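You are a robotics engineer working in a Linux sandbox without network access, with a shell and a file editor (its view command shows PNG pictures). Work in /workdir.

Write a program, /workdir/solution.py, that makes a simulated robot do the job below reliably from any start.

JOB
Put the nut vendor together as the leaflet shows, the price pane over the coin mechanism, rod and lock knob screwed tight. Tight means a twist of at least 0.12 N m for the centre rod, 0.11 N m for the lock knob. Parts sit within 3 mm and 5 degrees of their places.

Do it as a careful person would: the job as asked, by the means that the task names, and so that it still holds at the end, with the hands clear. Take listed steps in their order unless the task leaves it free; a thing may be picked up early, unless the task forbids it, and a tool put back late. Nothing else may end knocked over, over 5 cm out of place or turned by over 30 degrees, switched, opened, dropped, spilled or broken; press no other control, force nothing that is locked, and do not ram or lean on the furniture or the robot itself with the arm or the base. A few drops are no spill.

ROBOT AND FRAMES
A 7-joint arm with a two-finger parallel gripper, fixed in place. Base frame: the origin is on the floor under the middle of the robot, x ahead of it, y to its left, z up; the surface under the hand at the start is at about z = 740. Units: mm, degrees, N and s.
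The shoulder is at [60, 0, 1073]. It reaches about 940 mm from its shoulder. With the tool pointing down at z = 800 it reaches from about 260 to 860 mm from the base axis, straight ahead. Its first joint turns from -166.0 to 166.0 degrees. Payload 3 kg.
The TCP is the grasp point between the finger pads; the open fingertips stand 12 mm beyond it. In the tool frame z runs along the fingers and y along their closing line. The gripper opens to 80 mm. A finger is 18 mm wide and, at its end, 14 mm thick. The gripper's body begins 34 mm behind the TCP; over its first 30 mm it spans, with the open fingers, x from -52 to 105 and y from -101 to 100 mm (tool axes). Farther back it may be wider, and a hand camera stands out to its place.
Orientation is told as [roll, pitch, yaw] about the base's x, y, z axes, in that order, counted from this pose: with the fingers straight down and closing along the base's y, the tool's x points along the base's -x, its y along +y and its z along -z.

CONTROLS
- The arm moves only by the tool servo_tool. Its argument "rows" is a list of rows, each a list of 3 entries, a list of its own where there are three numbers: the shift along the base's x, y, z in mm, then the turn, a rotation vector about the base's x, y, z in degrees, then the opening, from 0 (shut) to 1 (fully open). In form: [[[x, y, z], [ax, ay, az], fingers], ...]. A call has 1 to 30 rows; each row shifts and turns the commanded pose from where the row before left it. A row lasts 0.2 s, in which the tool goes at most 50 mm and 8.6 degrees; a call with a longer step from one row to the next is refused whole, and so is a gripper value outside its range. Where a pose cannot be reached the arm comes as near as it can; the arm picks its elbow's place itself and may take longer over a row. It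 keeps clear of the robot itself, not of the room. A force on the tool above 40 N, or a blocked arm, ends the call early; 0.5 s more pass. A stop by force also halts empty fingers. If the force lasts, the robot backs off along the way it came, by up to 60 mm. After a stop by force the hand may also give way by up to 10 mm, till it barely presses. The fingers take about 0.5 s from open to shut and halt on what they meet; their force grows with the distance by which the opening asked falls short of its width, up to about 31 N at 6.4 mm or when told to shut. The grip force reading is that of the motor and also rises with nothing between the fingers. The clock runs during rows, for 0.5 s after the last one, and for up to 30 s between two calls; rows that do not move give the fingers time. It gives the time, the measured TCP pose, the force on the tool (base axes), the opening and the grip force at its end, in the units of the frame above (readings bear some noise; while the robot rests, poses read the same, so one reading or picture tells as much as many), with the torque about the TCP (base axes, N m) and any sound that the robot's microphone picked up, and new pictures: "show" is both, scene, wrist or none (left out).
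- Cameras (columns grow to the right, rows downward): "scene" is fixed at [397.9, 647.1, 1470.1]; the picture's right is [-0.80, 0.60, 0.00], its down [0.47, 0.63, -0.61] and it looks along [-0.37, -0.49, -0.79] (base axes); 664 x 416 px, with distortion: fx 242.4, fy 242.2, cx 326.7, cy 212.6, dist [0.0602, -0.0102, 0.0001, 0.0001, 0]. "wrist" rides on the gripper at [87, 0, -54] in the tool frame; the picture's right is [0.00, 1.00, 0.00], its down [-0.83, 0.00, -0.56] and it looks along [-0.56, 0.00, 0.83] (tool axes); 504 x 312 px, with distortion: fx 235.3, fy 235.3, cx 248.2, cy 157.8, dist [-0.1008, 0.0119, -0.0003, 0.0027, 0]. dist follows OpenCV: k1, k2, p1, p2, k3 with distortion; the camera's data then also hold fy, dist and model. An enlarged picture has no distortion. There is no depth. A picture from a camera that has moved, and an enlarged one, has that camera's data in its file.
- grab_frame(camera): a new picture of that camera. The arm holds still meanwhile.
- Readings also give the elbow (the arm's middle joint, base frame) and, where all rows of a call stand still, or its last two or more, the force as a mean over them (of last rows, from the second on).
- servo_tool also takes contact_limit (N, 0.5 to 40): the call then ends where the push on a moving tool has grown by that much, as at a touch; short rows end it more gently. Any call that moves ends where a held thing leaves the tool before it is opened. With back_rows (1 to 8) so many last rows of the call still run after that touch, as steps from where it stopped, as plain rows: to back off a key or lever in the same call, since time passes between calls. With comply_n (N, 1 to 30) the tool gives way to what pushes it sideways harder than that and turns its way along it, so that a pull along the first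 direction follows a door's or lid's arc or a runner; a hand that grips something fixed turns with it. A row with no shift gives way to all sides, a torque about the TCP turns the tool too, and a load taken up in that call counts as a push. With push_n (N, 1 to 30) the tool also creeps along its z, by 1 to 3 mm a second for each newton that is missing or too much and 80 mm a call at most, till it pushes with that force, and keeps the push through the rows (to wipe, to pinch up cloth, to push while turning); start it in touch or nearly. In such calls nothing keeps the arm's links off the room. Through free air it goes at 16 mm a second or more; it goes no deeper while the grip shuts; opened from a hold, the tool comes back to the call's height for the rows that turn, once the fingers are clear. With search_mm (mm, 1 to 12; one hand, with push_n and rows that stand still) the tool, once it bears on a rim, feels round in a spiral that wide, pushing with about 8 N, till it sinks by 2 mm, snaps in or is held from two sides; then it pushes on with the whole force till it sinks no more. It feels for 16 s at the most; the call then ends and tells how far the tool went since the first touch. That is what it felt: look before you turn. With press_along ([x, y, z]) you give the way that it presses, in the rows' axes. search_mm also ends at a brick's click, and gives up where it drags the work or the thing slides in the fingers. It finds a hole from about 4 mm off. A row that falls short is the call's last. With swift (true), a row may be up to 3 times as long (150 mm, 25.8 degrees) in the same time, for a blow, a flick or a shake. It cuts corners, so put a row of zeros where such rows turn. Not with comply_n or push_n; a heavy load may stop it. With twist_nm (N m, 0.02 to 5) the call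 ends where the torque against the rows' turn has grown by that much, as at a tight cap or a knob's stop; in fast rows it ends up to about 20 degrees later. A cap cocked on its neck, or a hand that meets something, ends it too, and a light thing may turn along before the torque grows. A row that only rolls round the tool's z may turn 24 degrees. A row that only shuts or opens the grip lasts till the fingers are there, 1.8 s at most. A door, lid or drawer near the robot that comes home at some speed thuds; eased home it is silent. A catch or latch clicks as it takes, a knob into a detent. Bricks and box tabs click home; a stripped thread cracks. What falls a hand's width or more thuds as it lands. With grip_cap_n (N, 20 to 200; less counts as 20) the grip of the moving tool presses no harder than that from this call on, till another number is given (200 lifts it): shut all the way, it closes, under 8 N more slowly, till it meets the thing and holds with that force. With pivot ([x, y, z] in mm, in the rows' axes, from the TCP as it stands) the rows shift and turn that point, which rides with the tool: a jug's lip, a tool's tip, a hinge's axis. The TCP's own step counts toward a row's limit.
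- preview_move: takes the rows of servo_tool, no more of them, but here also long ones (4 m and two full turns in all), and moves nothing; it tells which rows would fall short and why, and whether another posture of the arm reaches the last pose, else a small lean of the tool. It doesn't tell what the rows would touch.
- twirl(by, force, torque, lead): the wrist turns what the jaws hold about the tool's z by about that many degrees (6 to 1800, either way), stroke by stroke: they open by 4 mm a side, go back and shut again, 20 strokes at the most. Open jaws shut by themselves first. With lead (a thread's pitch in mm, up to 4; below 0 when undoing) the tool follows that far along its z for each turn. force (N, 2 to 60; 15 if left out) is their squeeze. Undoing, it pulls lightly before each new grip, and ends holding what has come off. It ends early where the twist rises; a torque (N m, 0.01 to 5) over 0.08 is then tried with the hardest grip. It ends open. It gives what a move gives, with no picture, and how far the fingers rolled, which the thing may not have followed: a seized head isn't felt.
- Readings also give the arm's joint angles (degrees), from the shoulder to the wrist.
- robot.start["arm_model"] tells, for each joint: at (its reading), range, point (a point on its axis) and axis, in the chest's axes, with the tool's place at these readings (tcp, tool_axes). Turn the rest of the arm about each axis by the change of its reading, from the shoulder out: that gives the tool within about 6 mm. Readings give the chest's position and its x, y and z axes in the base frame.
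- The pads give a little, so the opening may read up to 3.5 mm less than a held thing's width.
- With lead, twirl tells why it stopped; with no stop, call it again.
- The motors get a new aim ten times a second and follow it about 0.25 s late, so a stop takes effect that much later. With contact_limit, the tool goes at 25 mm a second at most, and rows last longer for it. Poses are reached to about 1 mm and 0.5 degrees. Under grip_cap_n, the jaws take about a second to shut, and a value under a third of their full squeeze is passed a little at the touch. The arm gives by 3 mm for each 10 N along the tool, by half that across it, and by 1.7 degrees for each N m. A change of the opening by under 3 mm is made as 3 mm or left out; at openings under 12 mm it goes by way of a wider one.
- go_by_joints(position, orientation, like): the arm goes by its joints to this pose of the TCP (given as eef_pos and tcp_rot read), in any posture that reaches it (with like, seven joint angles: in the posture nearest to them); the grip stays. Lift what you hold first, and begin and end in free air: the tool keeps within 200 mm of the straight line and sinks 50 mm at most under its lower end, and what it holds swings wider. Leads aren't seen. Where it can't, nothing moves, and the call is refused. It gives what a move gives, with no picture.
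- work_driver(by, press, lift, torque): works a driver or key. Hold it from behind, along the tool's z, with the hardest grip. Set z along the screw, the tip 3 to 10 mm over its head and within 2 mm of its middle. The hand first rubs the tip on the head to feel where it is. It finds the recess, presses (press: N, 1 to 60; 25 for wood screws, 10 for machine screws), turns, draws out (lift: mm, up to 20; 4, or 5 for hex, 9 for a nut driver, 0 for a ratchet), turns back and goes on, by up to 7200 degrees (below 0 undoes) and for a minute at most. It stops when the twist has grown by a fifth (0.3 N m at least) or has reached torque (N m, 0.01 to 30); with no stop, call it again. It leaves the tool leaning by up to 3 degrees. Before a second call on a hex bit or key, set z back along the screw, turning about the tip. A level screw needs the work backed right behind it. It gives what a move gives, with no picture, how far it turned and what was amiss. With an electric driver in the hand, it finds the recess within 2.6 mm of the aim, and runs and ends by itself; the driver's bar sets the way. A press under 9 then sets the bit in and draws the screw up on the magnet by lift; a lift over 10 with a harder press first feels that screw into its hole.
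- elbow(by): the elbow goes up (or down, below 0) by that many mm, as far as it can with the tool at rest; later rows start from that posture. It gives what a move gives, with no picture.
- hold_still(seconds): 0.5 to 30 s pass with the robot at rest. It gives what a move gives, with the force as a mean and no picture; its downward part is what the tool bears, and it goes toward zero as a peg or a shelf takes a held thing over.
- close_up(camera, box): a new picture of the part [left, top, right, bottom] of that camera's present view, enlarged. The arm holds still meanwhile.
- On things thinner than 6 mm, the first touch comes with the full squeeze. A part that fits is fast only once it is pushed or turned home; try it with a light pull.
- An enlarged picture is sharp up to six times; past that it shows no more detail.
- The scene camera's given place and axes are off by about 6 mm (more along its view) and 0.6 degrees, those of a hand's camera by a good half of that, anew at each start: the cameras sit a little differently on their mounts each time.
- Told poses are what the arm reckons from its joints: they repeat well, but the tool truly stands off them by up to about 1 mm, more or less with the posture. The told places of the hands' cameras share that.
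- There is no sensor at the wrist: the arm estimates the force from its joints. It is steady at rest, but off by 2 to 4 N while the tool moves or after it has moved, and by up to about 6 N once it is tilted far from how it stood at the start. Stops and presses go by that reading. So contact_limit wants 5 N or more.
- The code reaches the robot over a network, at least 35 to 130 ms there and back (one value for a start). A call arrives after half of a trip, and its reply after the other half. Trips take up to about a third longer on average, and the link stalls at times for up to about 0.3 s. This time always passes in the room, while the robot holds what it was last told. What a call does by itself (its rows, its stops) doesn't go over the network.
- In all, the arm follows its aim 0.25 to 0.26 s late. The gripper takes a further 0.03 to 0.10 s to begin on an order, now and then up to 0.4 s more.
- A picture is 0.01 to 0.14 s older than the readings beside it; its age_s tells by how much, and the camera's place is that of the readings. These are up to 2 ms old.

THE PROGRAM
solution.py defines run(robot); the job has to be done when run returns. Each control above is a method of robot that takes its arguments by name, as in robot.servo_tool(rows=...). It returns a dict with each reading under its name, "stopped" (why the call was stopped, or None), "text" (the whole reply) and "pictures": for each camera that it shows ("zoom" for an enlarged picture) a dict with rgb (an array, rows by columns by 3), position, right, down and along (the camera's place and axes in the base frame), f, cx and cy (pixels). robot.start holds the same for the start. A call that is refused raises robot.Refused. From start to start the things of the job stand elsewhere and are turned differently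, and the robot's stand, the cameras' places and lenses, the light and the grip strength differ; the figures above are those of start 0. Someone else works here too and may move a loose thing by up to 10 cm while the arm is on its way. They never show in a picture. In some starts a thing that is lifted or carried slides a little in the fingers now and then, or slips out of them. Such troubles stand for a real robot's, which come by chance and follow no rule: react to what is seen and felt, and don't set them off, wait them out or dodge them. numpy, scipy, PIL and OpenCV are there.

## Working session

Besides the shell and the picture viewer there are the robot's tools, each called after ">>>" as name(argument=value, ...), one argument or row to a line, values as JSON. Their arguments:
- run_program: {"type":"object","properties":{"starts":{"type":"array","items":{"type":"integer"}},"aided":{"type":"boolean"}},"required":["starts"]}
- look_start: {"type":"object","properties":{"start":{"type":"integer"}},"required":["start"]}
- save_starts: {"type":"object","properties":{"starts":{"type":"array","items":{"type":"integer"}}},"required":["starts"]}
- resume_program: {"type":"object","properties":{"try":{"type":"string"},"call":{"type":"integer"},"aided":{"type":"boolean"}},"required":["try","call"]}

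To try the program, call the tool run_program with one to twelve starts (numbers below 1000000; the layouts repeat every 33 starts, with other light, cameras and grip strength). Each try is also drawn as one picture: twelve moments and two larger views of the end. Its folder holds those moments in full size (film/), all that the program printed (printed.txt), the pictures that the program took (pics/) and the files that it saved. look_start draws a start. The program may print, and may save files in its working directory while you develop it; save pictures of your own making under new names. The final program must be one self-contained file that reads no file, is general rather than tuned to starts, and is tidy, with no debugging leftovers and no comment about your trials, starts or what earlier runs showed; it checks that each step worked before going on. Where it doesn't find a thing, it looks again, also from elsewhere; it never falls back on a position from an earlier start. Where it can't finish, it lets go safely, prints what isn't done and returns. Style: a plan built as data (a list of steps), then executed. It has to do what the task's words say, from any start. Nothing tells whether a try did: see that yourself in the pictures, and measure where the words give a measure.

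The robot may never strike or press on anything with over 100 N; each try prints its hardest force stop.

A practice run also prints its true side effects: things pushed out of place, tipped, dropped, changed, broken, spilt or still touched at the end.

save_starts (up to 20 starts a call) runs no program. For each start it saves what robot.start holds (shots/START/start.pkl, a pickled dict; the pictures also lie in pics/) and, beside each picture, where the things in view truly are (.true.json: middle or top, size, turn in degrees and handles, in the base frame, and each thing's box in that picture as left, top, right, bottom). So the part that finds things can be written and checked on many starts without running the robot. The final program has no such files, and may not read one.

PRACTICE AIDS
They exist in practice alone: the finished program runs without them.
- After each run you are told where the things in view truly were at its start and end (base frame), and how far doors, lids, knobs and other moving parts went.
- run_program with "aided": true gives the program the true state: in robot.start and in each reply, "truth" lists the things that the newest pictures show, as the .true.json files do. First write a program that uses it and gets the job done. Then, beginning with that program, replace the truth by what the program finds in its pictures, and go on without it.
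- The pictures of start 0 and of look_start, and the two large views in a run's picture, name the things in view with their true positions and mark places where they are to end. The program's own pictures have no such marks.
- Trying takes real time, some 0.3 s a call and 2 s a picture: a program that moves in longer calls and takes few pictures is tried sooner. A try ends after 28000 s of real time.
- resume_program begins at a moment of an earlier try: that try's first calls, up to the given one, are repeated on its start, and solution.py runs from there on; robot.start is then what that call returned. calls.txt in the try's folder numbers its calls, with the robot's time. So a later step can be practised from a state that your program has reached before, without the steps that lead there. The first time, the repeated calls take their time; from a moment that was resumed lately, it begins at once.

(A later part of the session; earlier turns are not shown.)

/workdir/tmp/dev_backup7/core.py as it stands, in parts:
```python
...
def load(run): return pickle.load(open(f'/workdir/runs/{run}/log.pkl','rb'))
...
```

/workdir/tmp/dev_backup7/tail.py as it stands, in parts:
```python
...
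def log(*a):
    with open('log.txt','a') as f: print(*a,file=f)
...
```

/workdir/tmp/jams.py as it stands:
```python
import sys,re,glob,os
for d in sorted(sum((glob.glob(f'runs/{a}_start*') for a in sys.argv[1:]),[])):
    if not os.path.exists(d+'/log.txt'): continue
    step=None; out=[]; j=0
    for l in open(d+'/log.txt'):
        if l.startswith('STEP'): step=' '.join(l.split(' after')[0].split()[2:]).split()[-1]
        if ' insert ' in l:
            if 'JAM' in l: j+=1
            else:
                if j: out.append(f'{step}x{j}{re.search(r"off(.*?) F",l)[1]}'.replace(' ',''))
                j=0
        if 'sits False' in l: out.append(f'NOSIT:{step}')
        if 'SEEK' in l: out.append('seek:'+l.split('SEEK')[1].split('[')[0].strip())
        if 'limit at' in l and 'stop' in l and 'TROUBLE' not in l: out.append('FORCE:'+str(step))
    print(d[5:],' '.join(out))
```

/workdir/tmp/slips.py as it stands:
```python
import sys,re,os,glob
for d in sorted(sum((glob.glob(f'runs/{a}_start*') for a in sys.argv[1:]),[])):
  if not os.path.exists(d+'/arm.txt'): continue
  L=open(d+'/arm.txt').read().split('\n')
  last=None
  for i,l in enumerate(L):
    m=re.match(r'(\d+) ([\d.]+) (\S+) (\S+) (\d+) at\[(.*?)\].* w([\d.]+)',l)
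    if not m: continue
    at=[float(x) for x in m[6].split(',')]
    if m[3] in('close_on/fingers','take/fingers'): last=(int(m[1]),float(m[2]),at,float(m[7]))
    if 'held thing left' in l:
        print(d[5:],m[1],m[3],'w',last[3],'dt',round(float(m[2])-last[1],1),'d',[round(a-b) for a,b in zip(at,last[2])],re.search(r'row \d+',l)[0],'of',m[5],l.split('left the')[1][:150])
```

>>> run_program(
  starts=[72,75,76,77,78,79,80,81,82,83,84,85],
  aided=true,
)

```text
start 72: the program ran to its end; ended at 1236 s after 541 calls; force stops 0; side effects: none; picture: runs/043_start72/film.png
truly, at the start (base frame, mm): coin drawer middle [431.0, -363.0, 775.0], turned -55.0 degrees; coin mechanism middle [318.0, -450.0, 762.0], turned -32.0 degrees; hopper deck middle [591.0, 53.0, 761.0], turned 179.0 degrees; portion wheel middle [303.0, -227.0, 752.0], turned 6.0 degrees; portion sleeve middle [437.0, 14.0, 750.0], turned -106.0 degrees; portion sleeve middle [392.0, 124.0, 750.0], turned 16.0 degrees; portion sleeve middle [404.0, 200.0, 750.0], turned 123.0 degrees; chute cover middle [278.0, 322.0, 750.0], turned 171.0 degrees; corner post middle [510.0, -493.0, 800.0], turned -92.0 degrees; corner post middle [508.0, -549.0, 800.0], turned -92.0 degrees; corner post middle [560.0, -495.0, 800.0], turned -92.0 degrees; corner post middle [558.0, -551.0, 800.0], turned -92.0 degrees; clear pane middle [668.0, -332.0, 791.0], turned -96.0 degrees; clear pane middle [632.0, -328.0, 791.0], turned -96.0 degrees; clear pane middle [596.0, -325.0, 791.0], turned -96.0 degrees; price pane middle [560.0, -321.0, 791.0], turned -96.0 degrees
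truly, at the end (base frame, mm): coin mechanism middle [397.0, -140.0, 802.0], turned -90.0 degrees; hopper deck middle [460.0, -140.0, 839.0], turned -90.0 degrees; portion wheel middle [460.0, -140.0, 841.0], turned 30.0 degrees; portion sleeve middle [486.0, -140.0, 840.0], turned -21.0 degrees; portion sleeve middle [447.0, -118.0, 840.0], turned 54.0 degrees; chute cover middle [441.0, -140.0, 863.0], turned -90.0 degrees; corner post middle [406.0, -195.0, 884.0], turned 1.0 degrees; corner post middle [514.0, -85.0, 884.0], turned -90.0 degrees; corner post middle [405.0, -86.0, 884.0], turned 1.0 degrees; clear pane middle [460.0, -86.0, 891.0], turned 1.0 degrees; clear pane middle [515.0, -139.0, 891.0], turned 90.0 degrees; price pane middle [406.0, -140.0, 891.0], turned -89.0 degrees; vendor lid middle [460.0, -140.0, 943.0], turned -180.0 degrees; centre rod middle [460.0, -140.0, 911.0], turned -80.0 degrees; lock knob middle [460.0, -140.0, 964.0], turned 51.0 degrees; vendor body middle [452.0, -140.0, 804.0], turned -90.0 degrees
END after call 538 real 2175

start 75: the program ran to its end; ended at 1232 s after 527 calls; force stops 0; side effects: none; picture: runs/043_start75/film.png
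truly, at the start (base frame, mm): coin drawer middle [627.0, 26.0, 775.0], turned 21.0 degrees; coin mechanism middle [490.0, 99.0, 762.0], turned 9.0 degrees; hopper deck middle [258.0, 646.0, 761.0], turned -147.0 degrees; portion wheel middle [154.0, 524.0, 752.0], turned 116.0 degrees; portion sleeve middle [79.0, 479.0, 750.0], turned 111.0 degrees; portion sleeve middle [-9.0, 564.0, 750.0], turned -41.0 degrees; portion sleeve middle [-53.0, 680.0, 750.0], turned 164.0 degrees; chute cover middle [-46.0, 826.0, 750.0], turned -36.0 degrees; corner post middle [693.0, 357.0, 800.0], turned -58.0 degrees; corner post middle [722.0, 309.0, 800.0], turned -58.0 degrees; corner post middle [735.0, 383.0, 800.0], turned -58.0 degrees; corner post middle [765.0, 335.0, 800.0], turned -58.0 degrees; clear pane middle [568.0, 421.0, 791.0], turned -47.0 degrees; clear pane middle [541.0, 397.0, 791.0], turned -47.0 degrees; clear pane middle [515.0, 372.0, 791.0], turned -47.0 degrees; price pane middle [488.0, 348.0, 791.0], turned -47.0 degrees
truly, at the end (base frame, mm): coin mechanism middle [274.0, 429.0, 802.0], turned -45.0 degrees; hopper deck middle [319.0, 474.0, 839.0], turned -45.0 degrees; portion wheel middle [318.0, 474.0, 841.0], turned 75.0 degrees; chute cover middle [304.0, 461.0, 863.0], turned -45.0 degrees; corner post middle [319.0, 551.0, 884.0], turned -45.0 degrees; corner post middle [396.0, 474.0, 884.0], turned -45.0 degrees; corner post middle [242.0, 474.0, 884.0], turned -45.0 degrees; corner post middle [319.0, 397.0, 884.0], turned -45.0 degrees; clear pane middle [280.0, 513.0, 891.0], turned -135.0 degrees; clear pane middle [358.0, 513.0, 891.0], turned -45.0 degrees; price pane middle [280.0, 435.0, 891.0], turned -45.0 degrees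; vendor lid middle [318.0, 473.0, 943.0], turned -45.0 degrees; lock knob middle [318.0, 474.0, 964.0], turned -8.0 degrees; vendor body middle [313.0, 468.0, 804.0], turned -45.0 degrees
END after call 524 real 2110

start 76: the program ran to its end; ended at 915 s after 445 calls; force stops 0; side effects: none; picture: runs/043_start76/film.png
truly, at the start (base frame, mm): coin drawer middle [478.0, 145.0, 775.0], turned 170.0 degrees; coin mechanism middle [587.0, 79.0, 762.0], turned 104.0 degrees; hopper deck middle [508.0, 497.0, 761.0], turned -59.0 degrees; portion wheel middle [369.0, 290.0, 752.0], turned -141.0 degrees; portion sleeve middle [292.0, 338.0, 750.0], turned -41.0 degrees; portion sleeve middle [419.0, 428.0, 750.0], turned 146.0 degrees; portion sleeve middle [335.0, 457.0, 750.0], turned 143.0 degrees; chute cover middle [269.0, 406.0, 750.0], turned -45.0 degrees; corner post middle [809.0, 59.0, 800.0], turned -55.0 degrees; corner post middle [841.0, 13.0, 800.0], turned -55.0 degrees; corner post middle [849.0, 87.0, 800.0], turned -55.0 degrees; corner post middle [882.0, 42.0, 800.0], turned -55.0 degrees; clear pane middle [863.0, 305.0, 791.0], turned -68.0 degrees; clear pane middle [829.0, 292.0, 791.0], turned -68.0 degrees; clear pane middle [796.0, 278.0, 791.0], turned -68.0 degrees; price pane middle [763.0, 264.0, 791.0], turned -68.0 degrees
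truly, at the end (base frame, mm): coin mechanism middle [521.0, 252.0, 802.0], turned -45.0 degrees; hopper deck middle [566.0, 297.0, 840.0], turned -45.0 degrees; portion wheel middle [566.0, 297.0, 841.0], turned -165.0 degrees; portion sleeve middle [585.0, 316.0, 841.0], turned -62.0 degrees; portion sleeve middle [541.0, 305.0, 841.0], turned 92.0 degrees; portion sleeve middle [573.0, 272.0, 841.0], turned 137.0 degrees; chute cover middle [552.0, 284.0, 863.0], turned -45.0 degrees; corner post middle [643.0, 297.0, 884.0], turned -45.0 degrees; corner post middle [566.0, 374.0, 884.0], turned -45.0 degrees; corner post middle [566.0, 220.0, 884.0], turned -45.0 degrees; corner post middle [489.0, 298.0, 884.0], turned -45.0 degrees; clear pane middle [827.0, 270.0, 791.0], turned -90.0 degrees; clear pane middle [791.0, 270.0, 791.0], turned -90.0 degrees; clear pane middle [758.0, 269.0, 791.0], turned -91.0 degrees; price pane middle [738.0, 268.0, 799.0], turned -91.0 degrees; vendor lid middle [327.0, 680.0, 751.0], turned 107.0 degrees
GAVE UP at step 8 the fingers did not close on the price pane

start 77: the program ran to its end; ended at 1041 s after 482 calls; force stops 0; side effects: none; picture: runs/043_start77/film.png
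truly, at the start (base frame, mm): coin drawer middle [508.0, 110.0, 775.0], turned -90.0 degrees; coin mechanism middle [401.0, 248.0, 762.0], turned 97.0 degrees; hopper deck middle [248.0, 752.0, 761.0], turned 6.0 degrees; portion wheel middle [162.0, 479.0, 752.0], turned 124.0 degrees; portion sleeve middle [74.0, 605.0, 750.0], turned -119.0 degrees; portion sleeve middle [-122.0, 742.0, 750.0], turned 51.0 degrees; portion sleeve middle [63.0, 710.0, 750.0], turned 97.0 degrees; chute cover middle [168.0, 621.0, 750.0], turned 51.0 degrees; corner post middle [637.0, 373.0, 800.0], turned -82.0 degrees; corner post middle [644.0, 317.0, 800.0], turned -82.0 degrees; corner post middle [686.0, 380.0, 800.0], turned -82.0 degrees; corner post middle [694.0, 324.0, 800.0], turned -82.0 degrees; clear pane middle [541.0, 515.0, 791.0], turned -42.0 degrees; clear pane middle [516.0, 488.0, 791.0], turned -42.0 degrees; clear pane middle [492.0, 461.0, 791.0], turned -42.0 degrees; price pane middle [468.0, 435.0, 791.0], turned -42.0 degrees
truly, at the end (base frame, mm): coin mechanism middle [274.0, 499.0, 802.0], turned -45.0 degrees; hopper deck middle [318.0, 545.0, 840.0], turned -45.0 degrees; portion wheel middle [318.0, 545.0, 841.0], turned 76.0 degrees; portion sleeve middle [337.0, 564.0, 841.0], turned 46.0 degrees; portion sleeve middle [325.0, 520.0, 841.0], turned 26.0 degrees; portion sleeve middle [293.0, 552.0, 841.0], turned 34.0 degrees; chute cover middle [304.0, 532.0, 863.0], turned -46.0 degrees; corner post middle [395.0, 545.0, 884.0], turned -45.0 degrees; corner post middle [318.0, 622.0, 884.0], turned -45.0 degrees; corner post middle [318.0, 468.0, 884.0], turned -45.0 degrees; corner post middle [241.0, 545.0, 884.0], turned -46.0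 degrees; clear pane middle [541.0, 515.0, 791.0], turned -42.0 degrees; clear pane middle [516.0, 488.0, 791.0], turned -42.0 degrees; clear pane middle [363.0, 686.0, 741.0], turned -37.0 degrees; price pane middle [279.0, 506.0, 891.0], turned -45.0 degrees; vendor lid middle [12.0, 832.0, 751.0], turned 22.0 degrees
GAVE UP at step 9 a clear pane has fallen

start 78: the program ran to its end; ended at 1329 s after 601 calls; force stops 0; side effects: none; picture: runs/043_start78/film.png
truly, at the start (base frame, mm): coin drawer middle [395.0, -662.0, 775.0], turned 170.0 degrees; coin mechanism middle [56.0, -827.0, 762.0], turned -161.0 degrees; hopper deck middle [516.0, -373.0, 761.0], turned 96.0 degrees; portion wheel middle [260.0, -148.0, 752.0], turned 164.0 degrees; portion sleeve middle [156.0, -257.0, 750.0], turned -119.0 degrees; portion sleeve middle [425.0, 19.0, 750.0], turned 2.0 degrees; portion sleeve middle [366.0, -19.0, 750.0], turned -57.0 degrees; chute cover middle [450.0, -117.0, 750.0], turned -57.0 degrees; corner post middle [55.0, -617.0, 800.0], turned -133.0 degrees; corner post middle [17.0, -658.0, 800.0], turned -133.0 degrees; corner post middle [92.0, -651.0, 800.0], turned -133.0 degrees; corner post middle [53.0, -692.0, 800.0], turned -133.0 degrees; clear pane middle [205.0, -560.0, 791.0], turned -129.0 degrees; clear pane middle [177.0, -537.0, 791.0], turned -129.0 degrees; clear pane middle [149.0, -514.0, 791.0], turned -129.0 degrees; price pane middle [121.0, -492.0, 791.0], turned -129.0 degrees
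truly, at the end (base frame, mm): coin mechanism middle [217.0, -344.0, 802.0], turned -135.0 degrees; hopper deck middle [262.0, -389.0, 839.0], turned -135.0 degrees; portion wheel middle [261.0, -389.0, 841.0], turned 104.0 degrees; chute cover middle [248.0, -375.0, 863.0], turned -136.0 degrees; corner post middle [185.0, -389.0, 884.0], turned -45.0 degrees; corner post middle [262.0, -312.0, 884.0], turned -45.0 degrees; price pane middle [223.0, -350.0, 891.0], turned 45.0 degrees; vendor lid middle [262.0, -389.0, 943.0], turned -135.0 degrees; lock knob middle [262.0, -389.0, 964.0], turned -112.0 degrees; vendor body middle [256.0, -384.0, 804.0], turned -135.0 degrees
END after call 598 real 2181

start 79: the program ran to its end; ended at 1238 s after 539 calls; force stops 0; side effects: none; picture: runs/043_start79/film.png
truly, at the start (base frame, mm): coin drawer middle [536.0, 5.0, 775.0], turned -39.0 degrees; coin mechanism middle [774.0, -243.0, 762.0], turned -179.0 degrees; hopper deck middle [634.0, 393.0, 761.0], turned -43.0 degrees; portion wheel middle [383.0, 139.0, 752.0], turned 63.0 degrees; portion sleeve middle [189.0, 461.0, 750.0], turned 101.0 degrees; portion sleeve middle [374.0, 258.0, 750.0], turned -179.0 degrees; portion sleeve middle [580.0, 496.0, 750.0], turned 52.0 degrees; chute cover middle [234.0, 391.0, 750.0], turned 60.0 degrees; corner post middle [796.0, -45.0, 800.0], turned -69.0 degrees; corner post middle [816.0, -98.0, 800.0], turned -69.0 degrees; corner post middle [843.0, -28.0, 800.0], turned -69.0 degrees; corner post middle [863.0, -80.0, 800.0], turned -69.0 degrees; clear pane middle [768.0, 138.0, 791.0], turned -57.0 degrees; clear pane middle [738.0, 119.0, 791.0], turned -57.0 degrees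; clear pane middle [708.0, 99.0, 791.0], turned -57.0 degrees; price pane middle [678.0, 79.0, 791.0], turned -57.0 degrees
truly, at the end (base frame, mm): coin mechanism middle [521.0, 182.0, 802.0], turned -45.0 degrees; hopper deck middle [566.0, 227.0, 839.0], turned -45.0 degrees; portion wheel middle [566.0, 226.0, 841.0], turned 75.0 degrees; portion sleeve middle [541.0, 233.0, 840.0], turned -13.0 degrees; chute cover middle [552.0, 213.0, 863.0], turned -45.0 degrees; corner post middle [643.0, 227.0, 884.0], turned -45.0 degrees; corner post middle [566.0, 304.0, 884.0], turned -45.0 degrees; corner post middle [566.0, 150.0, 884.0], turned -45.0 degrees; corner post middle [489.0, 227.0, 884.0], turned -45.0 degrees; clear pane middle [528.0, 265.0, 891.0], turned 45.0 degrees; clear pane middle [605.0, 188.0, 891.0], turned 45.0 degrees; price pane middle [528.0, 188.0, 891.0], turned -45.0 degrees; vendor lid middle [566.0, 226.0, 943.0], turned -45.0 degrees; lock knob middle [566.0, 226.0, 964.0], turned -86.0 degrees; vendor body middle [560.0, 221.0, 804.0], turned -45.0 degrees
END after call 536 real 2105

start 80: the program ran to its end; ended at 1247 s after 578 calls; force stops 0; side effects: none; picture: runs/043_start80/film.png
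truly, at the start (base frame, mm): coin drawer middle [561.0, 97.0, 775.0], turned 129.0 degrees; coin mechanism middle [640.0, -74.0, 762.0], turned -145.0 degrees; hopper deck middle [427.0, 473.0, 761.0], turned -30.0 degrees; portion wheel middle [356.0, 215.0, 752.0], turned 47.0 degrees; portion sleeve middle [300.0, 367.0, 750.0], turned 42.0 degrees; portion sleeve middle [165.0, 439.0, 750.0], turned -39.0 degrees; portion sleeve middle [208.0, 506.0, 750.0], turned -55.0 degrees; chute cover middle [104.0, 627.0, 750.0], turned -111.0 degrees; corner post middle [717.0, 69.0, 800.0], turned -54.0 degrees; corner post middle [750.0, 24.0, 800.0], turned -54.0 degrees; corner post middle [757.0, 98.0, 800.0], turned -54.0 degrees; corner post middle [790.0, 53.0, 800.0], turned -54.0 degrees; clear pane middle [755.0, 277.0, 791.0], turned -55.0 degrees; clear pane middle [726.0, 256.0, 791.0], turned -55.0 degrees; clear pane middle [697.0, 236.0, 791.0], turned -55.0 degrees; price pane middle [667.0, 215.0, 791.0], turned -55.0 degrees
truly, at the end (base frame, mm): coin mechanism middle [450.0, 253.0, 802.0], turned -45.0 degrees; hopper deck middle [495.0, 297.0, 839.0], turned -45.0 degrees; portion wheel middle [495.0, 297.0, 841.0], turned 75.0 degrees; chute cover middle [482.0, 284.0, 863.0], turned -45.0 degrees; corner post middle [572.0, 297.0, 884.0], turned -45.0 degrees; corner post middle [495.0, 220.0, 884.0], turned -45.0 degrees; corner post middle [418.0, 297.0, 884.0], turned -45.0 degrees; clear pane middle [534.0, 258.0, 891.0], turned -135.0 degrees; clear pane middle [534.0, 336.0, 891.0], turned -45.0 degrees; price pane middle [457.0, 259.0, 891.0], turned -45.0 degrees; vendor lid middle [495.0, 297.0, 943.0], turned -45.0 degrees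; lock knob middle [495.0, 297.0, 964.0], turned -48.0 degrees; vendor body middle [490.0, 292.0, 804.0], turned -45.0 degrees
END after call 575 real 2089

start 81: the program ran to its end; ended at 1253 s after 587 calls; force stops 0; side effects: none; picture: runs/043_start81/film.png
truly, at the start (base frame, mm): coin drawer middle [317.0, -462.0, 775.0], turned -144.0 degrees; coin mechanism middle [556.0, -725.0, 762.0], turned 6.0 degrees; hopper deck middle [631.0, -254.0, 761.0], turned 89.0 degrees; portion wheel middle [342.0, -68.0, 752.0], turned -166.0 degrees; portion sleeve middle [524.0, 205.0, 750.0], turned 6.0 degrees; portion sleeve middle [352.0, 14.0, 750.0], turned -85.0 degrees; portion sleeve middle [645.0, 158.0, 750.0], turned 126.0 degrees; chute cover middle [294.0, -214.0, 750.0], turned -13.0 degrees; corner post middle [511.0, -556.0, 800.0], turned -88.0 degrees; corner post middle [513.0, -612.0, 800.0], turned -88.0 degrees; corner post middle [561.0, -554.0, 800.0], turned -88.0 degrees; corner post middle [563.0, -610.0, 800.0], turned -88.0 degrees; clear pane middle [578.0, -420.0, 791.0], turned -80.0 degrees; clear pane middle [543.0, -426.0, 791.0], turned -80.0 degrees; clear pane middle [508.0, -432.0, 791.0], turned -80.0 degrees; price pane middle [472.0, -439.0, 791.0], turned -80.0 degrees
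truly, at the end (base frame, mm): coin mechanism middle [397.0, -240.0, 802.0], turned -90.0 degrees; hopper deck middle [460.0, -240.0, 839.0], turned -90.0 degrees; portion wheel middle [460.0, -241.0, 841.0], turned 150.0 degrees; portion sleeve middle [485.0, -240.0, 840.0], turned -109.0 degrees; portion sleeve middle [446.0, -218.0, 840.0], turned 61.0 degrees; chute cover middle [440.0, -240.0, 863.0], turned -91.0 degrees; corner post middle [514.0, -186.0, 884.0], turned 0.0 degrees; corner post middle [405.0, -186.0, 884.0], turned 0.0 degrees; corner post middle [405.0, -295.0, 884.0], turned 1.0 degrees; clear pane middle [460.0, -186.0, 891.0], turned 0.0 degrees; price pane middle [405.0, -240.0, 891.0], turned -90.0 degrees; vendor lid middle [459.0, -240.0, 943.0], turned -90.0 degrees; centre rod middle [460.0, -240.0, 911.0], turned -80.0 degrees; lock knob middle [460.0, -240.0, 964.0], turned 78.0 degrees; vendor body middle [452.0, -240.0, 804.0], turned -90.0 degrees
END after call 584 real 2050

start 82: the program ran to its end; ended at 1203 s after 550 calls; force stops 0; side effects: none; picture: runs/043_start82/film.png
truly, at the start (base frame, mm): coin drawer middle [793.0, -185.0, 775.0], turned 76.0 degrees; coin mechanism middle [624.0, 45.0, 762.0], turned -50.0 degrees; hopper deck middle [428.0, 408.0, 761.0], turned -75.0 degrees; portion wheel middle [306.0, 302.0, 752.0], turned -41.0 degrees; portion sleeve middle [124.0, 382.0, 750.0], turned -90.0 degrees; portion sleeve middle [33.0, 463.0, 750.0], turned 18.0 degrees; portion sleeve middle [247.0, 204.0, 750.0], turned -74.0 degrees; chute cover middle [360.0, 160.0, 750.0], turned -132.0 degrees; corner post middle [714.0, -27.0, 800.0], turned -33.0 degrees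; corner post middle [761.0, -57.0, 800.0], turned -33.0 degrees; corner post middle [742.0, 15.0, 800.0], turned -33.0 degrees; corner post middle [789.0, -15.0, 800.0], turned -33.0 degrees; clear pane middle [761.0, 218.0, 791.0], turned -63.0 degrees; clear pane middle [729.0, 202.0, 791.0], turned -63.0 degrees; clear pane middle [696.0, 186.0, 791.0], turned -63.0 degrees; price pane middle [664.0, 170.0, 791.0], turned -63.0 degrees
truly, at the end (base frame, mm): coin mechanism middle [450.0, 182.0, 802.0], turned -45.0 degrees; hopper deck middle [495.0, 227.0, 839.0], turned -45.0 degrees; portion wheel middle [495.0, 227.0, 841.0], turned -45.0 degrees; portion sleeve middle [470.0, 234.0, 840.0], turned -63.0 degrees; chute cover middle [481.0, 213.0, 863.0], turned -46.0 degrees; corner post middle [572.0, 226.0, 884.0], turned 45.0 degrees; corner post middle [495.0, 149.0, 884.0], turned 45.0 degrees; corner post middle [418.0, 227.0, 884.0], turned 45.0 degrees; clear pane middle [534.0, 188.0, 891.0], turned -135.0 degrees; clear pane middle [534.0, 265.0, 891.0], turned -45.0 degrees; price pane middle [457.0, 188.0, 891.0], turned -45.0 degrees; vendor lid middle [494.0, 226.0, 943.0], turned 45.0 degrees; lock knob middle [495.0, 226.0, 964.0], turned -155.0 degrees; vendor body middle [490.0, 221.0, 804.0], turned -45.0 degrees
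END after call 547 real 2118

start 83: the program ran to its end; ended at 1317 s after 571 calls; force stops 0; side effects: none; picture: runs/043_start83/film.png
truly, at the start (base frame, mm): coin drawer middle [642.0, -156.0, 775.0], turned -167.0 degrees; coin mechanism middle [921.0, 79.0, 762.0], turned 112.0 degrees; hopper deck middle [376.0, 435.0, 761.0], turned -176.0 degrees; portion wheel middle [592.0, 380.0, 752.0], turned 74.0 degrees; portion sleeve middle [290.0, 328.0, 750.0], turned -105.0 degrees; portion sleeve middle [251.0, 239.0, 750.0], turned -142.0 degrees; portion sleeve middle [64.0, 454.0, 750.0], turned 149.0 degrees; chute cover middle [194.0, 344.0, 750.0], turned 39.0 degrees; corner post middle [732.0, 8.0, 800.0], turned -58.0 degrees; corner post middle [762.0, -39.0, 800.0], turned -58.0 degrees; corner post middle [774.0, 35.0, 800.0], turned -58.0 degrees; corner post middle [804.0, -12.0, 800.0], turned -58.0 degrees; clear pane middle [630.0, 165.0, 791.0], turned -46.0 degrees; clear pane middle [604.0, 140.0, 791.0], turned -46.0 degrees; clear pane middle [578.0, 115.0, 791.0], turned -46.0 degrees; price pane middle [552.0, 90.0, 791.0], turned -46.0 degrees
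truly, at the end (base frame, mm): coin mechanism middle [415.0, 217.0, 802.0], turned -45.0 degrees; hopper deck middle [460.0, 262.0, 839.0], turned -45.0 degrees; portion wheel middle [460.0, 262.0, 841.0], turned 78.0 degrees; portion sleeve middle [434.0, 267.0, 840.0], turned 68.0 degrees; chute cover middle [446.0, 248.0, 863.0], turned -45.0 degrees; corner post middle [460.0, 339.0, 884.0], turned -45.0 degrees; corner post middle [460.0, 185.0, 884.0], turned -46.0 degrees; corner post middle [383.0, 262.0, 884.0], turned -45.0 degrees; clear pane middle [422.0, 301.0, 891.0], turned 45.0 degrees; price pane middle [422.0, 223.0, 891.0], turned 135.0 degrees; vendor lid middle [460.0, 262.0, 943.0], turned 45.0 degrees; lock knob middle [460.0, 262.0, 964.0], turned 53.0 degrees; vendor body middle [454.0, 256.0, 804.0], turned -45.0 degrees
END after call 568 real 2223

start 84: the program ran to its end; ended at 1211 s after 534 calls; force stops 0; side effects: none; picture: runs/043_start84/film.png
truly, at the start (base frame, mm): coin drawer middle [433.0, 202.0, 775.0], turned 111.0 degrees; coin mechanism middle [681.0, -6.0, 762.0], turned -105.0 degrees; hopper deck middle [395.0, 516.0, 761.0], turned -104.0 degrees; portion wheel middle [326.0, 344.0, 752.0], turned 104.0 degrees; portion sleeve middle [223.0, 634.0, 750.0], turned 102.0 degrees; portion sleeve middle [182.0, 695.0, 750.0], turned 81.0 degrees; portion sleeve middle [164.0, 607.0, 750.0], turned 109.0 degrees; chute cover middle [234.0, 469.0, 750.0], turned 63.0 degrees; corner post middle [796.0, 125.0, 800.0], turned -51.0 degrees; corner post middle [831.0, 81.0, 800.0], turned -51.0 degrees; corner post middle [835.0, 156.0, 800.0], turned -51.0 degrees; corner post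 middle [870.0, 113.0, 800.0], turned -51.0 degrees; clear pane middle [715.0, 267.0, 791.0], turned -42.0 degrees; clear pane middle [691.0, 240.0, 791.0], turned -42.0 degrees; clear pane middle [667.0, 213.0, 791.0], turned -42.0 degrees; price pane middle [643.0, 187.0, 791.0], turned -42.0 degrees
truly, at the end (base frame, mm): coin mechanism middle [486.0, 288.0, 802.0], turned -45.0 degrees; hopper deck middle [530.0, 333.0, 839.0], turned -45.0 degrees; portion wheel middle [530.0, 333.0, 841.0], turned 75.0 degrees; chute cover middle [516.0, 319.0, 863.0], turned -45.0 degrees; corner post middle [607.0, 333.0, 884.0], turned -44.0 degrees; corner post middle [530.0, 410.0, 884.0], turned -45.0 degrees; corner post middle [530.0, 256.0, 884.0], turned -45.0 degrees; corner post middle [453.0, 333.0, 884.0], turned -45.0 degrees; clear pane middle [491.0, 371.0, 891.0], turned 45.0 degrees; clear pane middle [569.0, 294.0, 891.0], turned 45.0 degrees; price pane middle [491.0, 295.0, 891.0], turned 135.0 degrees; vendor lid middle [530.0, 333.0, 943.0], turned 45.0 degrees; lock knob middle [530.0, 333.0, 964.0], turned 3.0 degrees; vendor body middle [525.0, 327.0, 804.0], turned -45.0 degrees
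END after call 531 real 2054

start 85: the program ran to its end; ended at 1281 s after 569 calls; force stops 0; side effects: none; picture: runs/043_start85/film.png
truly, at the start (base frame, mm): coin drawer middle [629.0, -34.0, 775.0], turned 141.0 degrees; coin mechanism middle [826.0, 190.0, 762.0], turned 12.0 degrees; hopper deck middle [316.0, 555.0, 761.0], turned 132.0 degrees; portion wheel middle [156.0, 377.0, 752.0], turned 107.0 degrees; portion sleeve middle [366.0, 421.0, 750.0], turned -29.0 degrees; portion sleeve middle [203.0, 475.0, 750.0], turned -97.0 degrees; portion sleeve middle [91.0, 458.0, 750.0], turned -127.0 degrees; chute cover middle [334.0, 235.0, 750.0], turned 134.0 degrees; corner post middle [706.0, 96.0, 800.0], turned -43.0 degrees; corner post middle [747.0, 58.0, 800.0], turned -43.0 degrees; corner post middle [740.0, 133.0, 800.0], turned -43.0 degrees; corner post middle [781.0, 95.0, 800.0], turned -43.0 degrees; clear pane middle [651.0, 222.0, 791.0], turned -71.0 degrees; clear pane middle [617.0, 211.0, 791.0], turned -71.0 degrees; clear pane middle [583.0, 199.0, 791.0], turned -71.0 degrees; price pane middle [549.0, 187.0, 791.0], turned -71.0 degrees
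truly, at the end (base frame, mm): coin mechanism middle [415.0, 288.0, 802.0], turned -45.0 degrees; hopper deck middle [460.0, 333.0, 839.0], turned -45.0 degrees; portion wheel middle [460.0, 332.0, 841.0], turned 75.0 degrees; portion sleeve middle [434.0, 339.0, 840.0], turned 7.0 degrees; chute cover middle [446.0, 319.0, 863.0], turned -46.0 degrees; corner post middle [538.0, 333.0, 884.0], turned -45.0 degrees; corner post middle [460.0, 410.0, 884.0], turned -45.0 degrees; corner post middle [460.0, 256.0, 884.0], turned -46.0 degrees; corner post middle [383.0, 333.0, 884.0], turned -45.0 degrees; clear pane middle [421.0, 371.0, 891.0], turned -135.0 degrees; clear pane middle [499.0, 294.0, 891.0], turned -135.0 degrees; clear pane middle [499.0, 371.0, 891.0], turned -45.0 degrees; price pane middle [421.0, 294.0, 891.0], turned -45.0 degrees; vendor lid middle [460.0, 333.0, 943.0], turned -45.0 degrees; lock knob middle [460.0, 332.0, 964.0], turned -56.0 degrees; vendor body middle [454.0, 327.0, 804.0], turned -45.0 degrees
END after call 566 real 2223
```

```bash
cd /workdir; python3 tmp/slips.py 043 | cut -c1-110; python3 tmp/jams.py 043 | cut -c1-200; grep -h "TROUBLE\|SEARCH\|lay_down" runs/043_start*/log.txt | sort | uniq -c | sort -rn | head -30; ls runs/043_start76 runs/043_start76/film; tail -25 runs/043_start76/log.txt
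```

```text
043_start76 151 insert/travel w 21.1 dt 3.6 d [-1, 0, 121] row 5 of 16  tool; the commanded pose is now the me
043_start76 404 insert/travel w 2.3 dt 3.5 d [0, 0, 117] row 4 of 22  tool; the commanded pose is now the meas
043_start77 172 insert/travel w 25.5 dt 4.5 d [214, -25, 145] row 10 of 15  tool; the commanded pose is now th
043_start77 469 g/insert w 2.5 dt 9.3 d [-112, 145, 213] row 4 of 9  tool; the commanded pose is now the measu
043_start78 124 insert/travel w 3.5 dt 4.4 d [-3, 50, 86] row 7 of 16  tool; the commanded pose is now the mea
043_start79 474 shift/move w 39.8 dt 1.8 d [0, 0, 19] row 6 of 7  tool; the commanded pose is now the measured
043_start80 124 shift/move w 3.4 dt 2.1 d [0, 0, 25] row 7 of 7  tool; the commanded pose is now the measured 
043_start83 104 insert/travel w 3.3 dt 8.3 d [-152, 441, 146] row 29 of 30  tool; the commanded pose is now th
043_start85 214 shift/move w 3.3 dt 2.4 d [0, 0, 25] row 7 of 7  tool; the commanded pose is now the measured 
043_start72 
043_start75 seek:sleeve
043_start76 seek:coin drawer
043_start77 seek:sleeve
043_start78 seek:coin drawer coverx2(0.8,0)
043_start79 
043_start80 mechanismx3(-0.8,0)
043_start81 
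043_start82 coverx2(0.8,0)
043_start83 seek:lid
043_start84 
043_start85 coverx1(0,0) panex1(0,0) lidx1(0,0) knobx1(0,0)
      4 TROUBLE the fingers did not close on the price pane
      4 TROUBLE a clear pane has fallen
      1 TROUBLE the lid slipped out
      1 TROUBLE the coin drawer slipped out
      1 TROUBLE the clear pane slipped out
      1 TROUBLE the clear pane met something over its seat
      1 TROUBLE the chute cover slipped out
      1 TROUBLE the arm was stopped on its way (stopped in row 7: the held thing left the tool; the commanded pose is now the measured one)
      1 TROUBLE the arm was stopped on its way (stopped in row 5: the held thing left the tool; the commanded pose is now the measured one)
      1 TROUBLE the arm was stopped on its way (stopped in row 4: the held thing left the tool; the commanded pose is now the measured one)
      1 TROUBLE the arm was stopped on its way (stopped in row 29: the held thing left the tool; the commanded pose is now the measured one)
      1 TROUBLE the arm was stopped on its way (stopped in row 10: the held thing left the tool; the commanded pose is now the measured one)
      1   #482 search SEARCH lid True lean 0 [295. 553.  11.] carrier None
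      1   #224 search SEARCH sleeve True lean 0 [344. 286.  10.] carrier None
      1   #222 search SEARCH chute cover True lean 0 [332. 233.  10.] carrier None
      1   #213 lay_down lean 78>10 tilt -24>44 grip (0, 0, 15) at [343. 285. 742.]
      1   #208 search SEARCH sleeve True lean 78 [729. 122.  13.] carrier None
      1   #196 lay_down lean 79>78 tilt -0>0 grip (0, 0, 10) at [728. 128. 751.]
      1   #190 search SEARCH sleeve True lean 79 [211. 692.  13.] carrier None
      1   #165 search SEARCH wheel True lean 0 [401. 294.  12.] carrier None
      1   #138 search SEARCH coin drawer True lean 0 [ 324. -632.   35.] carrier None
      1   #132 search SEARCH coin drawer True lean 0 [563.  95.  35.] carrier None
      1   #126 search SEARCH coin drawer True lean 0 [505. 271. 120.] carrier None
runs/043_start76:
arm.txt
calls.txt
dbg
end.png
film
film.png
fits.pkl
log.pkl
log.txt
pics
printed.txt
solution.py
state0.pkl
state1.pkl
state2.pkl
state3.pkl
state4.pkl
state5.pkl
state6.pkl
state7.pkl
state8.pkl

runs/043_start76/film:
00_0s.png
01_27s.png
02_69s.png
03_99s.png
04_129s.png
05_185s.png
06_233s.png
07_339s.png
08_426s.png
09_584s.png
10_840s.png
11_915s.png
    400 recheck PANE_RACK 0.81/802 at [772.  269.1 740.6] 89.4 d [ 0.48 -0.35  0.57] [0.1 0.  0. ]
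  #400 approach cost 8.1 at(0, 0, 89) tilt -16 skew 0 tw 67>106 st 605 early 0
  #403 take width 2.3 F[-0.2  0.5  1.1]
   #404 stop: stopped in row 4: the held thing left the tool; the commanded pose is 
TROUBLE the arm was stopped on its way (stopped in row 4: the held thing left the tool; the commanded pose is now the measured one)
    408 recheck DECK 0.94/477 at [565.2 297.5 818.5] -44.9 d [-0.53  0.23  0.37] [ 0.  -0.  -0.1]
  #410 dip_to True 51
    411 recheck PANE_RACK 0.69/802 at [772.2 269.  740.8] 89.4 d [ 0.22 -0.11  0.76] [ 0. -0.  0.]
  #411 approach cost 16.2 at(0, 0, 89) tilt -16 skew 0 tw 67>106 st 605 early 0
TROUBLE the fingers did not close on the price pane
    417 recheck DECK 0.93/487 at [565.1 297.4 818.3] -44.9 d [-0.12 -0.14  0.21] [ 0. -0. -0.]
  #419 dip_to True 50
    420 recheck PANE_RACK 0.73/802 at [772.1 269.  740.6] 89.4 d [-0.09 -0.01  0.64] [ 0. -0.  0.]
  #420 approach cost 24.2 at(0, 0, 89) tilt -16 skew 0 tw 67>106 st 605 early 0
TROUBLE the fingers did not close on the price pane
    426 recheck DECK 0.93/469 at [565.2 297.5 818.3] -44.9 d [0.05 0.16 0.19] [ 0. -0. -0.]
  #428 dip_to True 50
    429 recheck PANE_RACK 0.68/802 at [771.9 268.8 740.7] 89.4 d [-0.16 -0.13  0.67] [ 0.1 -0.  -0. ]
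  #429 approach cost 32.2 at(0, 0, 89) tilt -16 skew 0 tw 67>106 st 605 early 0
TROUBLE the fingers did not close on the price pane
    435 recheck DECK 0.94/487 at [565.1 297.3 818.3] -44.9 d [-0.12 -0.21  0.16] [ 0. -0. -0.]
  #437 dip_to True 50
    438 recheck PANE_RACK 0.69/802 at [772.  269.  740.5] 89.4 d [0.11 0.17 0.55] [ 0. -0. -0.]
  #438 approach cost 40.2 at(0, 0, 89) tilt -16 skew 0 tw 67>106 st 605 early 0
TROUBLE the fingers did not close on the price pane
```

```bash
cd /workdir; ls runs/043_start76/dbg | tail -8; tail -12 runs/043_start77/log.txt | cut -c1-200; tail -22 runs/043_start77/arm.txt | cut -c1-230; python3 - <<'E'
import pickle,cv2,numpy as np
def stream(p):
    with open(p,'rb') as f:
        while True:
            try: yield pickle.load(f)
            except EOFError: return
L={r['n']:r for r in stream('runs/043_start76/log.pkl')}
ims=[L[n]['pic']['rgb'][:,:,::-1] for n in (400,411,438)]
L=list(stream('runs/039_start51/log.pkl')); ims.append(L[-2]['pic']['rgb'][:,:,::-1])
cv2.imwrite('tmp/m.png',np.vstack([np.hstack(ims[:2]),np.hstack(ims[2:])]))
E
```

```text
0408_recheck_DECK.jpg
0411_recheck_PANE_RACK.jpg
0417_recheck_DECK.jpg
0420_recheck_PANE_RACK.jpg
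0426_recheck_DECK.jpg
0429_recheck_PANE_RACK.jpg
0435_recheck_DECK.jpg
0438_recheck_PANE_RACK.jpg
    end 464 -0.5
    464 inhand PANE 0.40/84 at [388.9 615.  958.7] -44.7 d [-0.31  0.59 -0.57] [-0. -0. -0.]
    end 466 -0.3
    end 467 -0.5
    467 inhand PANE 0.65/86 at [399.7 625.6 958.9] -44.8 d [-0.14 -0.14 -0.  ] [0. 0. 0.]
    468 recheck DECK 0.87/479 at [318.6 544.4 818.4] -45.0 d [ 0.03 -0.17  0.29] [0. 0. 0.]
   #469 stop: stopped in row 4: the held thing left the tool; the commanded pose is 
TROUBLE the clear pane met something over its seat
TROUBLE a clear pane has fallen
TROUBLE a clear pane has fallen
TROUBLE a clear pane has fallen
TROUBLE a clear pane has fallen
453 997.2 shift/move servo_tool 10 at[279.7, 506.0, 978.5] rot[0.4, -0.2, 134.8] q[30, 9, 37, 124, -7, 49, -64] F[-0.1, 1.2, -0.6] M[-0.22, 0.15, -0.06] w12.5 joints allow a turn about the tool's z of: [180.0, -180.0]
455 999.9 g/unwind servo_tool 8 at[279.8, 506.5, 1160.2] rot[0.2, -0.3, 134.7] q[28, -2, 38, 108, 2, 74, -70] F[-0.5, -1.1, -1.6] M[0.03, -0.03, 0.12] w18.5 joints allow a turn about the tool's z of: [180.0, -140.0]
456 1001.7 g/unwind go_by_joints 0 at[279.4, 507.0, 1160.2] rot[0.0, -0.6, 111.5] q[56, -2, 10, 108, 1, 74, -46] F[0.7, -0.8, -0.4] M[0.08, 0.21, 0.27] w18.5 
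457 1005.9 dip_to/travel servo_tool 18 at[491.5, 459.7, 878.7] rot[0.1, 0.2, 137.6] q[44, 28, 2, 109, -2, 43, -89] F[-0.7, -0.3, -1.0] M[0.01, 0.07, 0.19] w18.5 joints allow a turn about the tool's z of: [240.0, -150.0]
459 1008.8 take/close_on servo_tool 9 at[490.6, 460.2, 834.6] rot[0.1, 0.2, 137.6] q[44, 33, 3, 109, -3, 38, -89] F[-0.2, 1.0, -0.3] M[-0.1, 0.05, 0.18] w18.5 joints allow a turn about the tool's z of: [240.0, -150.0]
460 1009.7 close_on/fingers servo_tool 1 at[490.6, 460.1, 834.6] rot[0.1, 0.2, 137.6] q[44, 33, 3, 109, -3, 38, -89] F[-0.5, 1.4, -0.1] M[-0.12, 0.04, 0.19] w2.5 joints allow a turn about the tool's z of: [240.0, -150.0]
461 1011.7 shift/move servo_tool 7 at[491.2, 459.7, 859.5] rot[0.1, 0.2, 137.6] q[44, 30, 3, 109, -3, 41, -89] F[-0.4, 0.8, -2.1] M[-0.11, -0.02, -0.03] w2.5 joints allow a turn about the tool's z of: [240.0, -150.0]
462 1015.5 insert/travel servo_tool 16 at[388.4, 614.9, 1048.5] rot[-0.1, 0.1, 135.3] q[56, 28, 7, 83, -4, 69, -71] F[0.1, -0.1, -1.4] M[0.11, 0.08, 0.13] w2.5 joints allow a turn about the tool's z of: [200.0, -150.0]
465 1016.8 insert/travel servo_tool 3 at[399.3, 625.6, 1048.7] rot[-0.2, 0.1, 135.2] q[56, 31, 7, 78, -4, 71, -72] F[0.5, -0.6, 0.4] M[-0.03, 0.2, 0.03] w2.5 joints allow a turn about the tool's z of: [200.0, -150.0]
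469 1019.0 g/insert servo_tool 9 at[378.6, 605.3, 1047.3] rot[-0.2, 0.1, 135.2] q[56, 25, 8, 87, -4, 68, -71] F[-0.3, 0.2, -0.6] M[-0.05, 0.17, 0.12] w0.0 joints allow a turn about the tool's z of: [200.0, -150.0] | heard: thud | 
470 1019.7 recover/fingers servo_tool 1 at[378.6, 605.2, 1047.4] rot[-0.2, 0.1, 135.2] q[56, 25, 8, 87, -4, 68, -71] F[-0.9, -0.1, -0.9] M[-0.03, 0.11, 0.11] w10.0 joints allow a turn about the tool's z of: [200.0, -150.0] | heard
471 1022.3 recover/move servo_tool 10 at[378.2, 605.2, 1092.6] rot[-0.2, 0.1, 135.3] q[56, 24, 8, 82, -4, 74, -71] F[-0.9, -0.1, -2.2] M[-0.04, -0.1, -0.04] w10.0 joints allow a turn about the tool's z of: [200.0, -140.0]
472 1023.0 recover/fingers servo_tool 1 at[378.2, 605.2, 1092.6] rot[-0.2, 0.1, 135.3] q[56, 24, 8, 82, -4, 74, -71] F[-1.1, 0.1, -2.3] M[-0.04, -0.11, -0.05] w20.0 joints allow a turn about the tool's z of: [200.0, -140.0]
473 1025.6 recover/move servo_tool 10 at[377.9, 604.8, 1137.3] rot[-0.2, 0.1, 135.3] q[56, 24, 9, 76, -4, 80, -71] F[1.3, 0.1, -1.7] M[0.09, 0.22, 0.02] w20.0 joints allow a turn about the tool's z of: [200.0, -140.0]
474 1026.5 recover/fingers servo_tool 1 at[377.9, 604.8, 1137.2] rot[-0.2, 0.1, 135.3] q[56, 24, 9, 76, -4, 80, -71] F[1.1, 0.3, -1.7] M[0.08, 0.2, 0.02] w30.0 joints allow a turn about the tool's z of: [200.0, -140.0]
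475 1029.1 recover/move servo_tool 10 at[378.2, 604.9, 1182.0] rot[-0.2, 0.1, 135.3] q[56, 25, 9, 68, -4, 87, -71] F[1.4, 0.2, -1.0] M[-0.01, 0.23, 0.02] w30.0 joints allow a turn about the tool's z of: [200.0, -140.0]
476 1030.0 recover/fingers servo_tool 1 at[378.2, 604.9, 1182.1] rot[-0.2, 0.1, 135.3] q[56, 25, 9, 68, -4, 87, -71] F[1.2, 0.4, -0.9] M[-0.02, 0.21, 0.02] w40.0 joints allow a turn about the tool's z of: [200.0, -140.0]
477 1032.6 recover/move servo_tool 10 at[378.8, 605.0, 1226.7] rot[-0.2, 0.1, 135.3] q[56, 28, 9, 56, -5, 96, -71] F[-0.9, -1.3, -1.0] M[0.21, -0.02, 0.1] w40.0 joints allow a turn about the tool's z of: [200.0, -140.0]
478 1033.5 recover/fingers servo_tool 1 at[378.7, 604.9, 1226.9] rot[-0.2, 0.1, 135.3] q[56, 28, 9, 56, -5, 96, -71] F[-1.1, -0.8, -1.4] M[0.16, -0.06, 0.07] w50.1 joints allow a turn about the tool's z of: [200.0, -140.0]
479 1036.1 recover/move servo_tool 10 at[373.4, 596.2, 1271.9] rot[-0.2, 0.1, 135.3] q[57, 32, 10, 43, -5, 105, -71] F[-0.2, -1.2, -1.0] M[0.11, 0.09, -0.04] w50.1 joints allow a turn about the tool's z of: [190.0, -140.0]
480 1036.9 shift/move servo_tool 1 at[373.3, 596.1, 1272.1] rot[-0.2, 0.1, 135.3] q[57, 32, 10, 43, -5, 105, -71] F[0.4, -1.2, -0.8] M[0.09, 0.16, -0.04] w50.1 joints allow a turn about the tool's z of: [190.0, -140.0]
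481 1041.0 run/travel servo_tool 18 at[236.1, 374.5, 1151.2] rot[0.0, -4.9, 64.8] q[53, -30, 10, 137, 6, 67, -5] F[-0.5, -1.4, -0.2] M[0.02, 0.11, 0.2] w50.1 joints allow a turn about the tool's z of: [140.0, -260.0]
```

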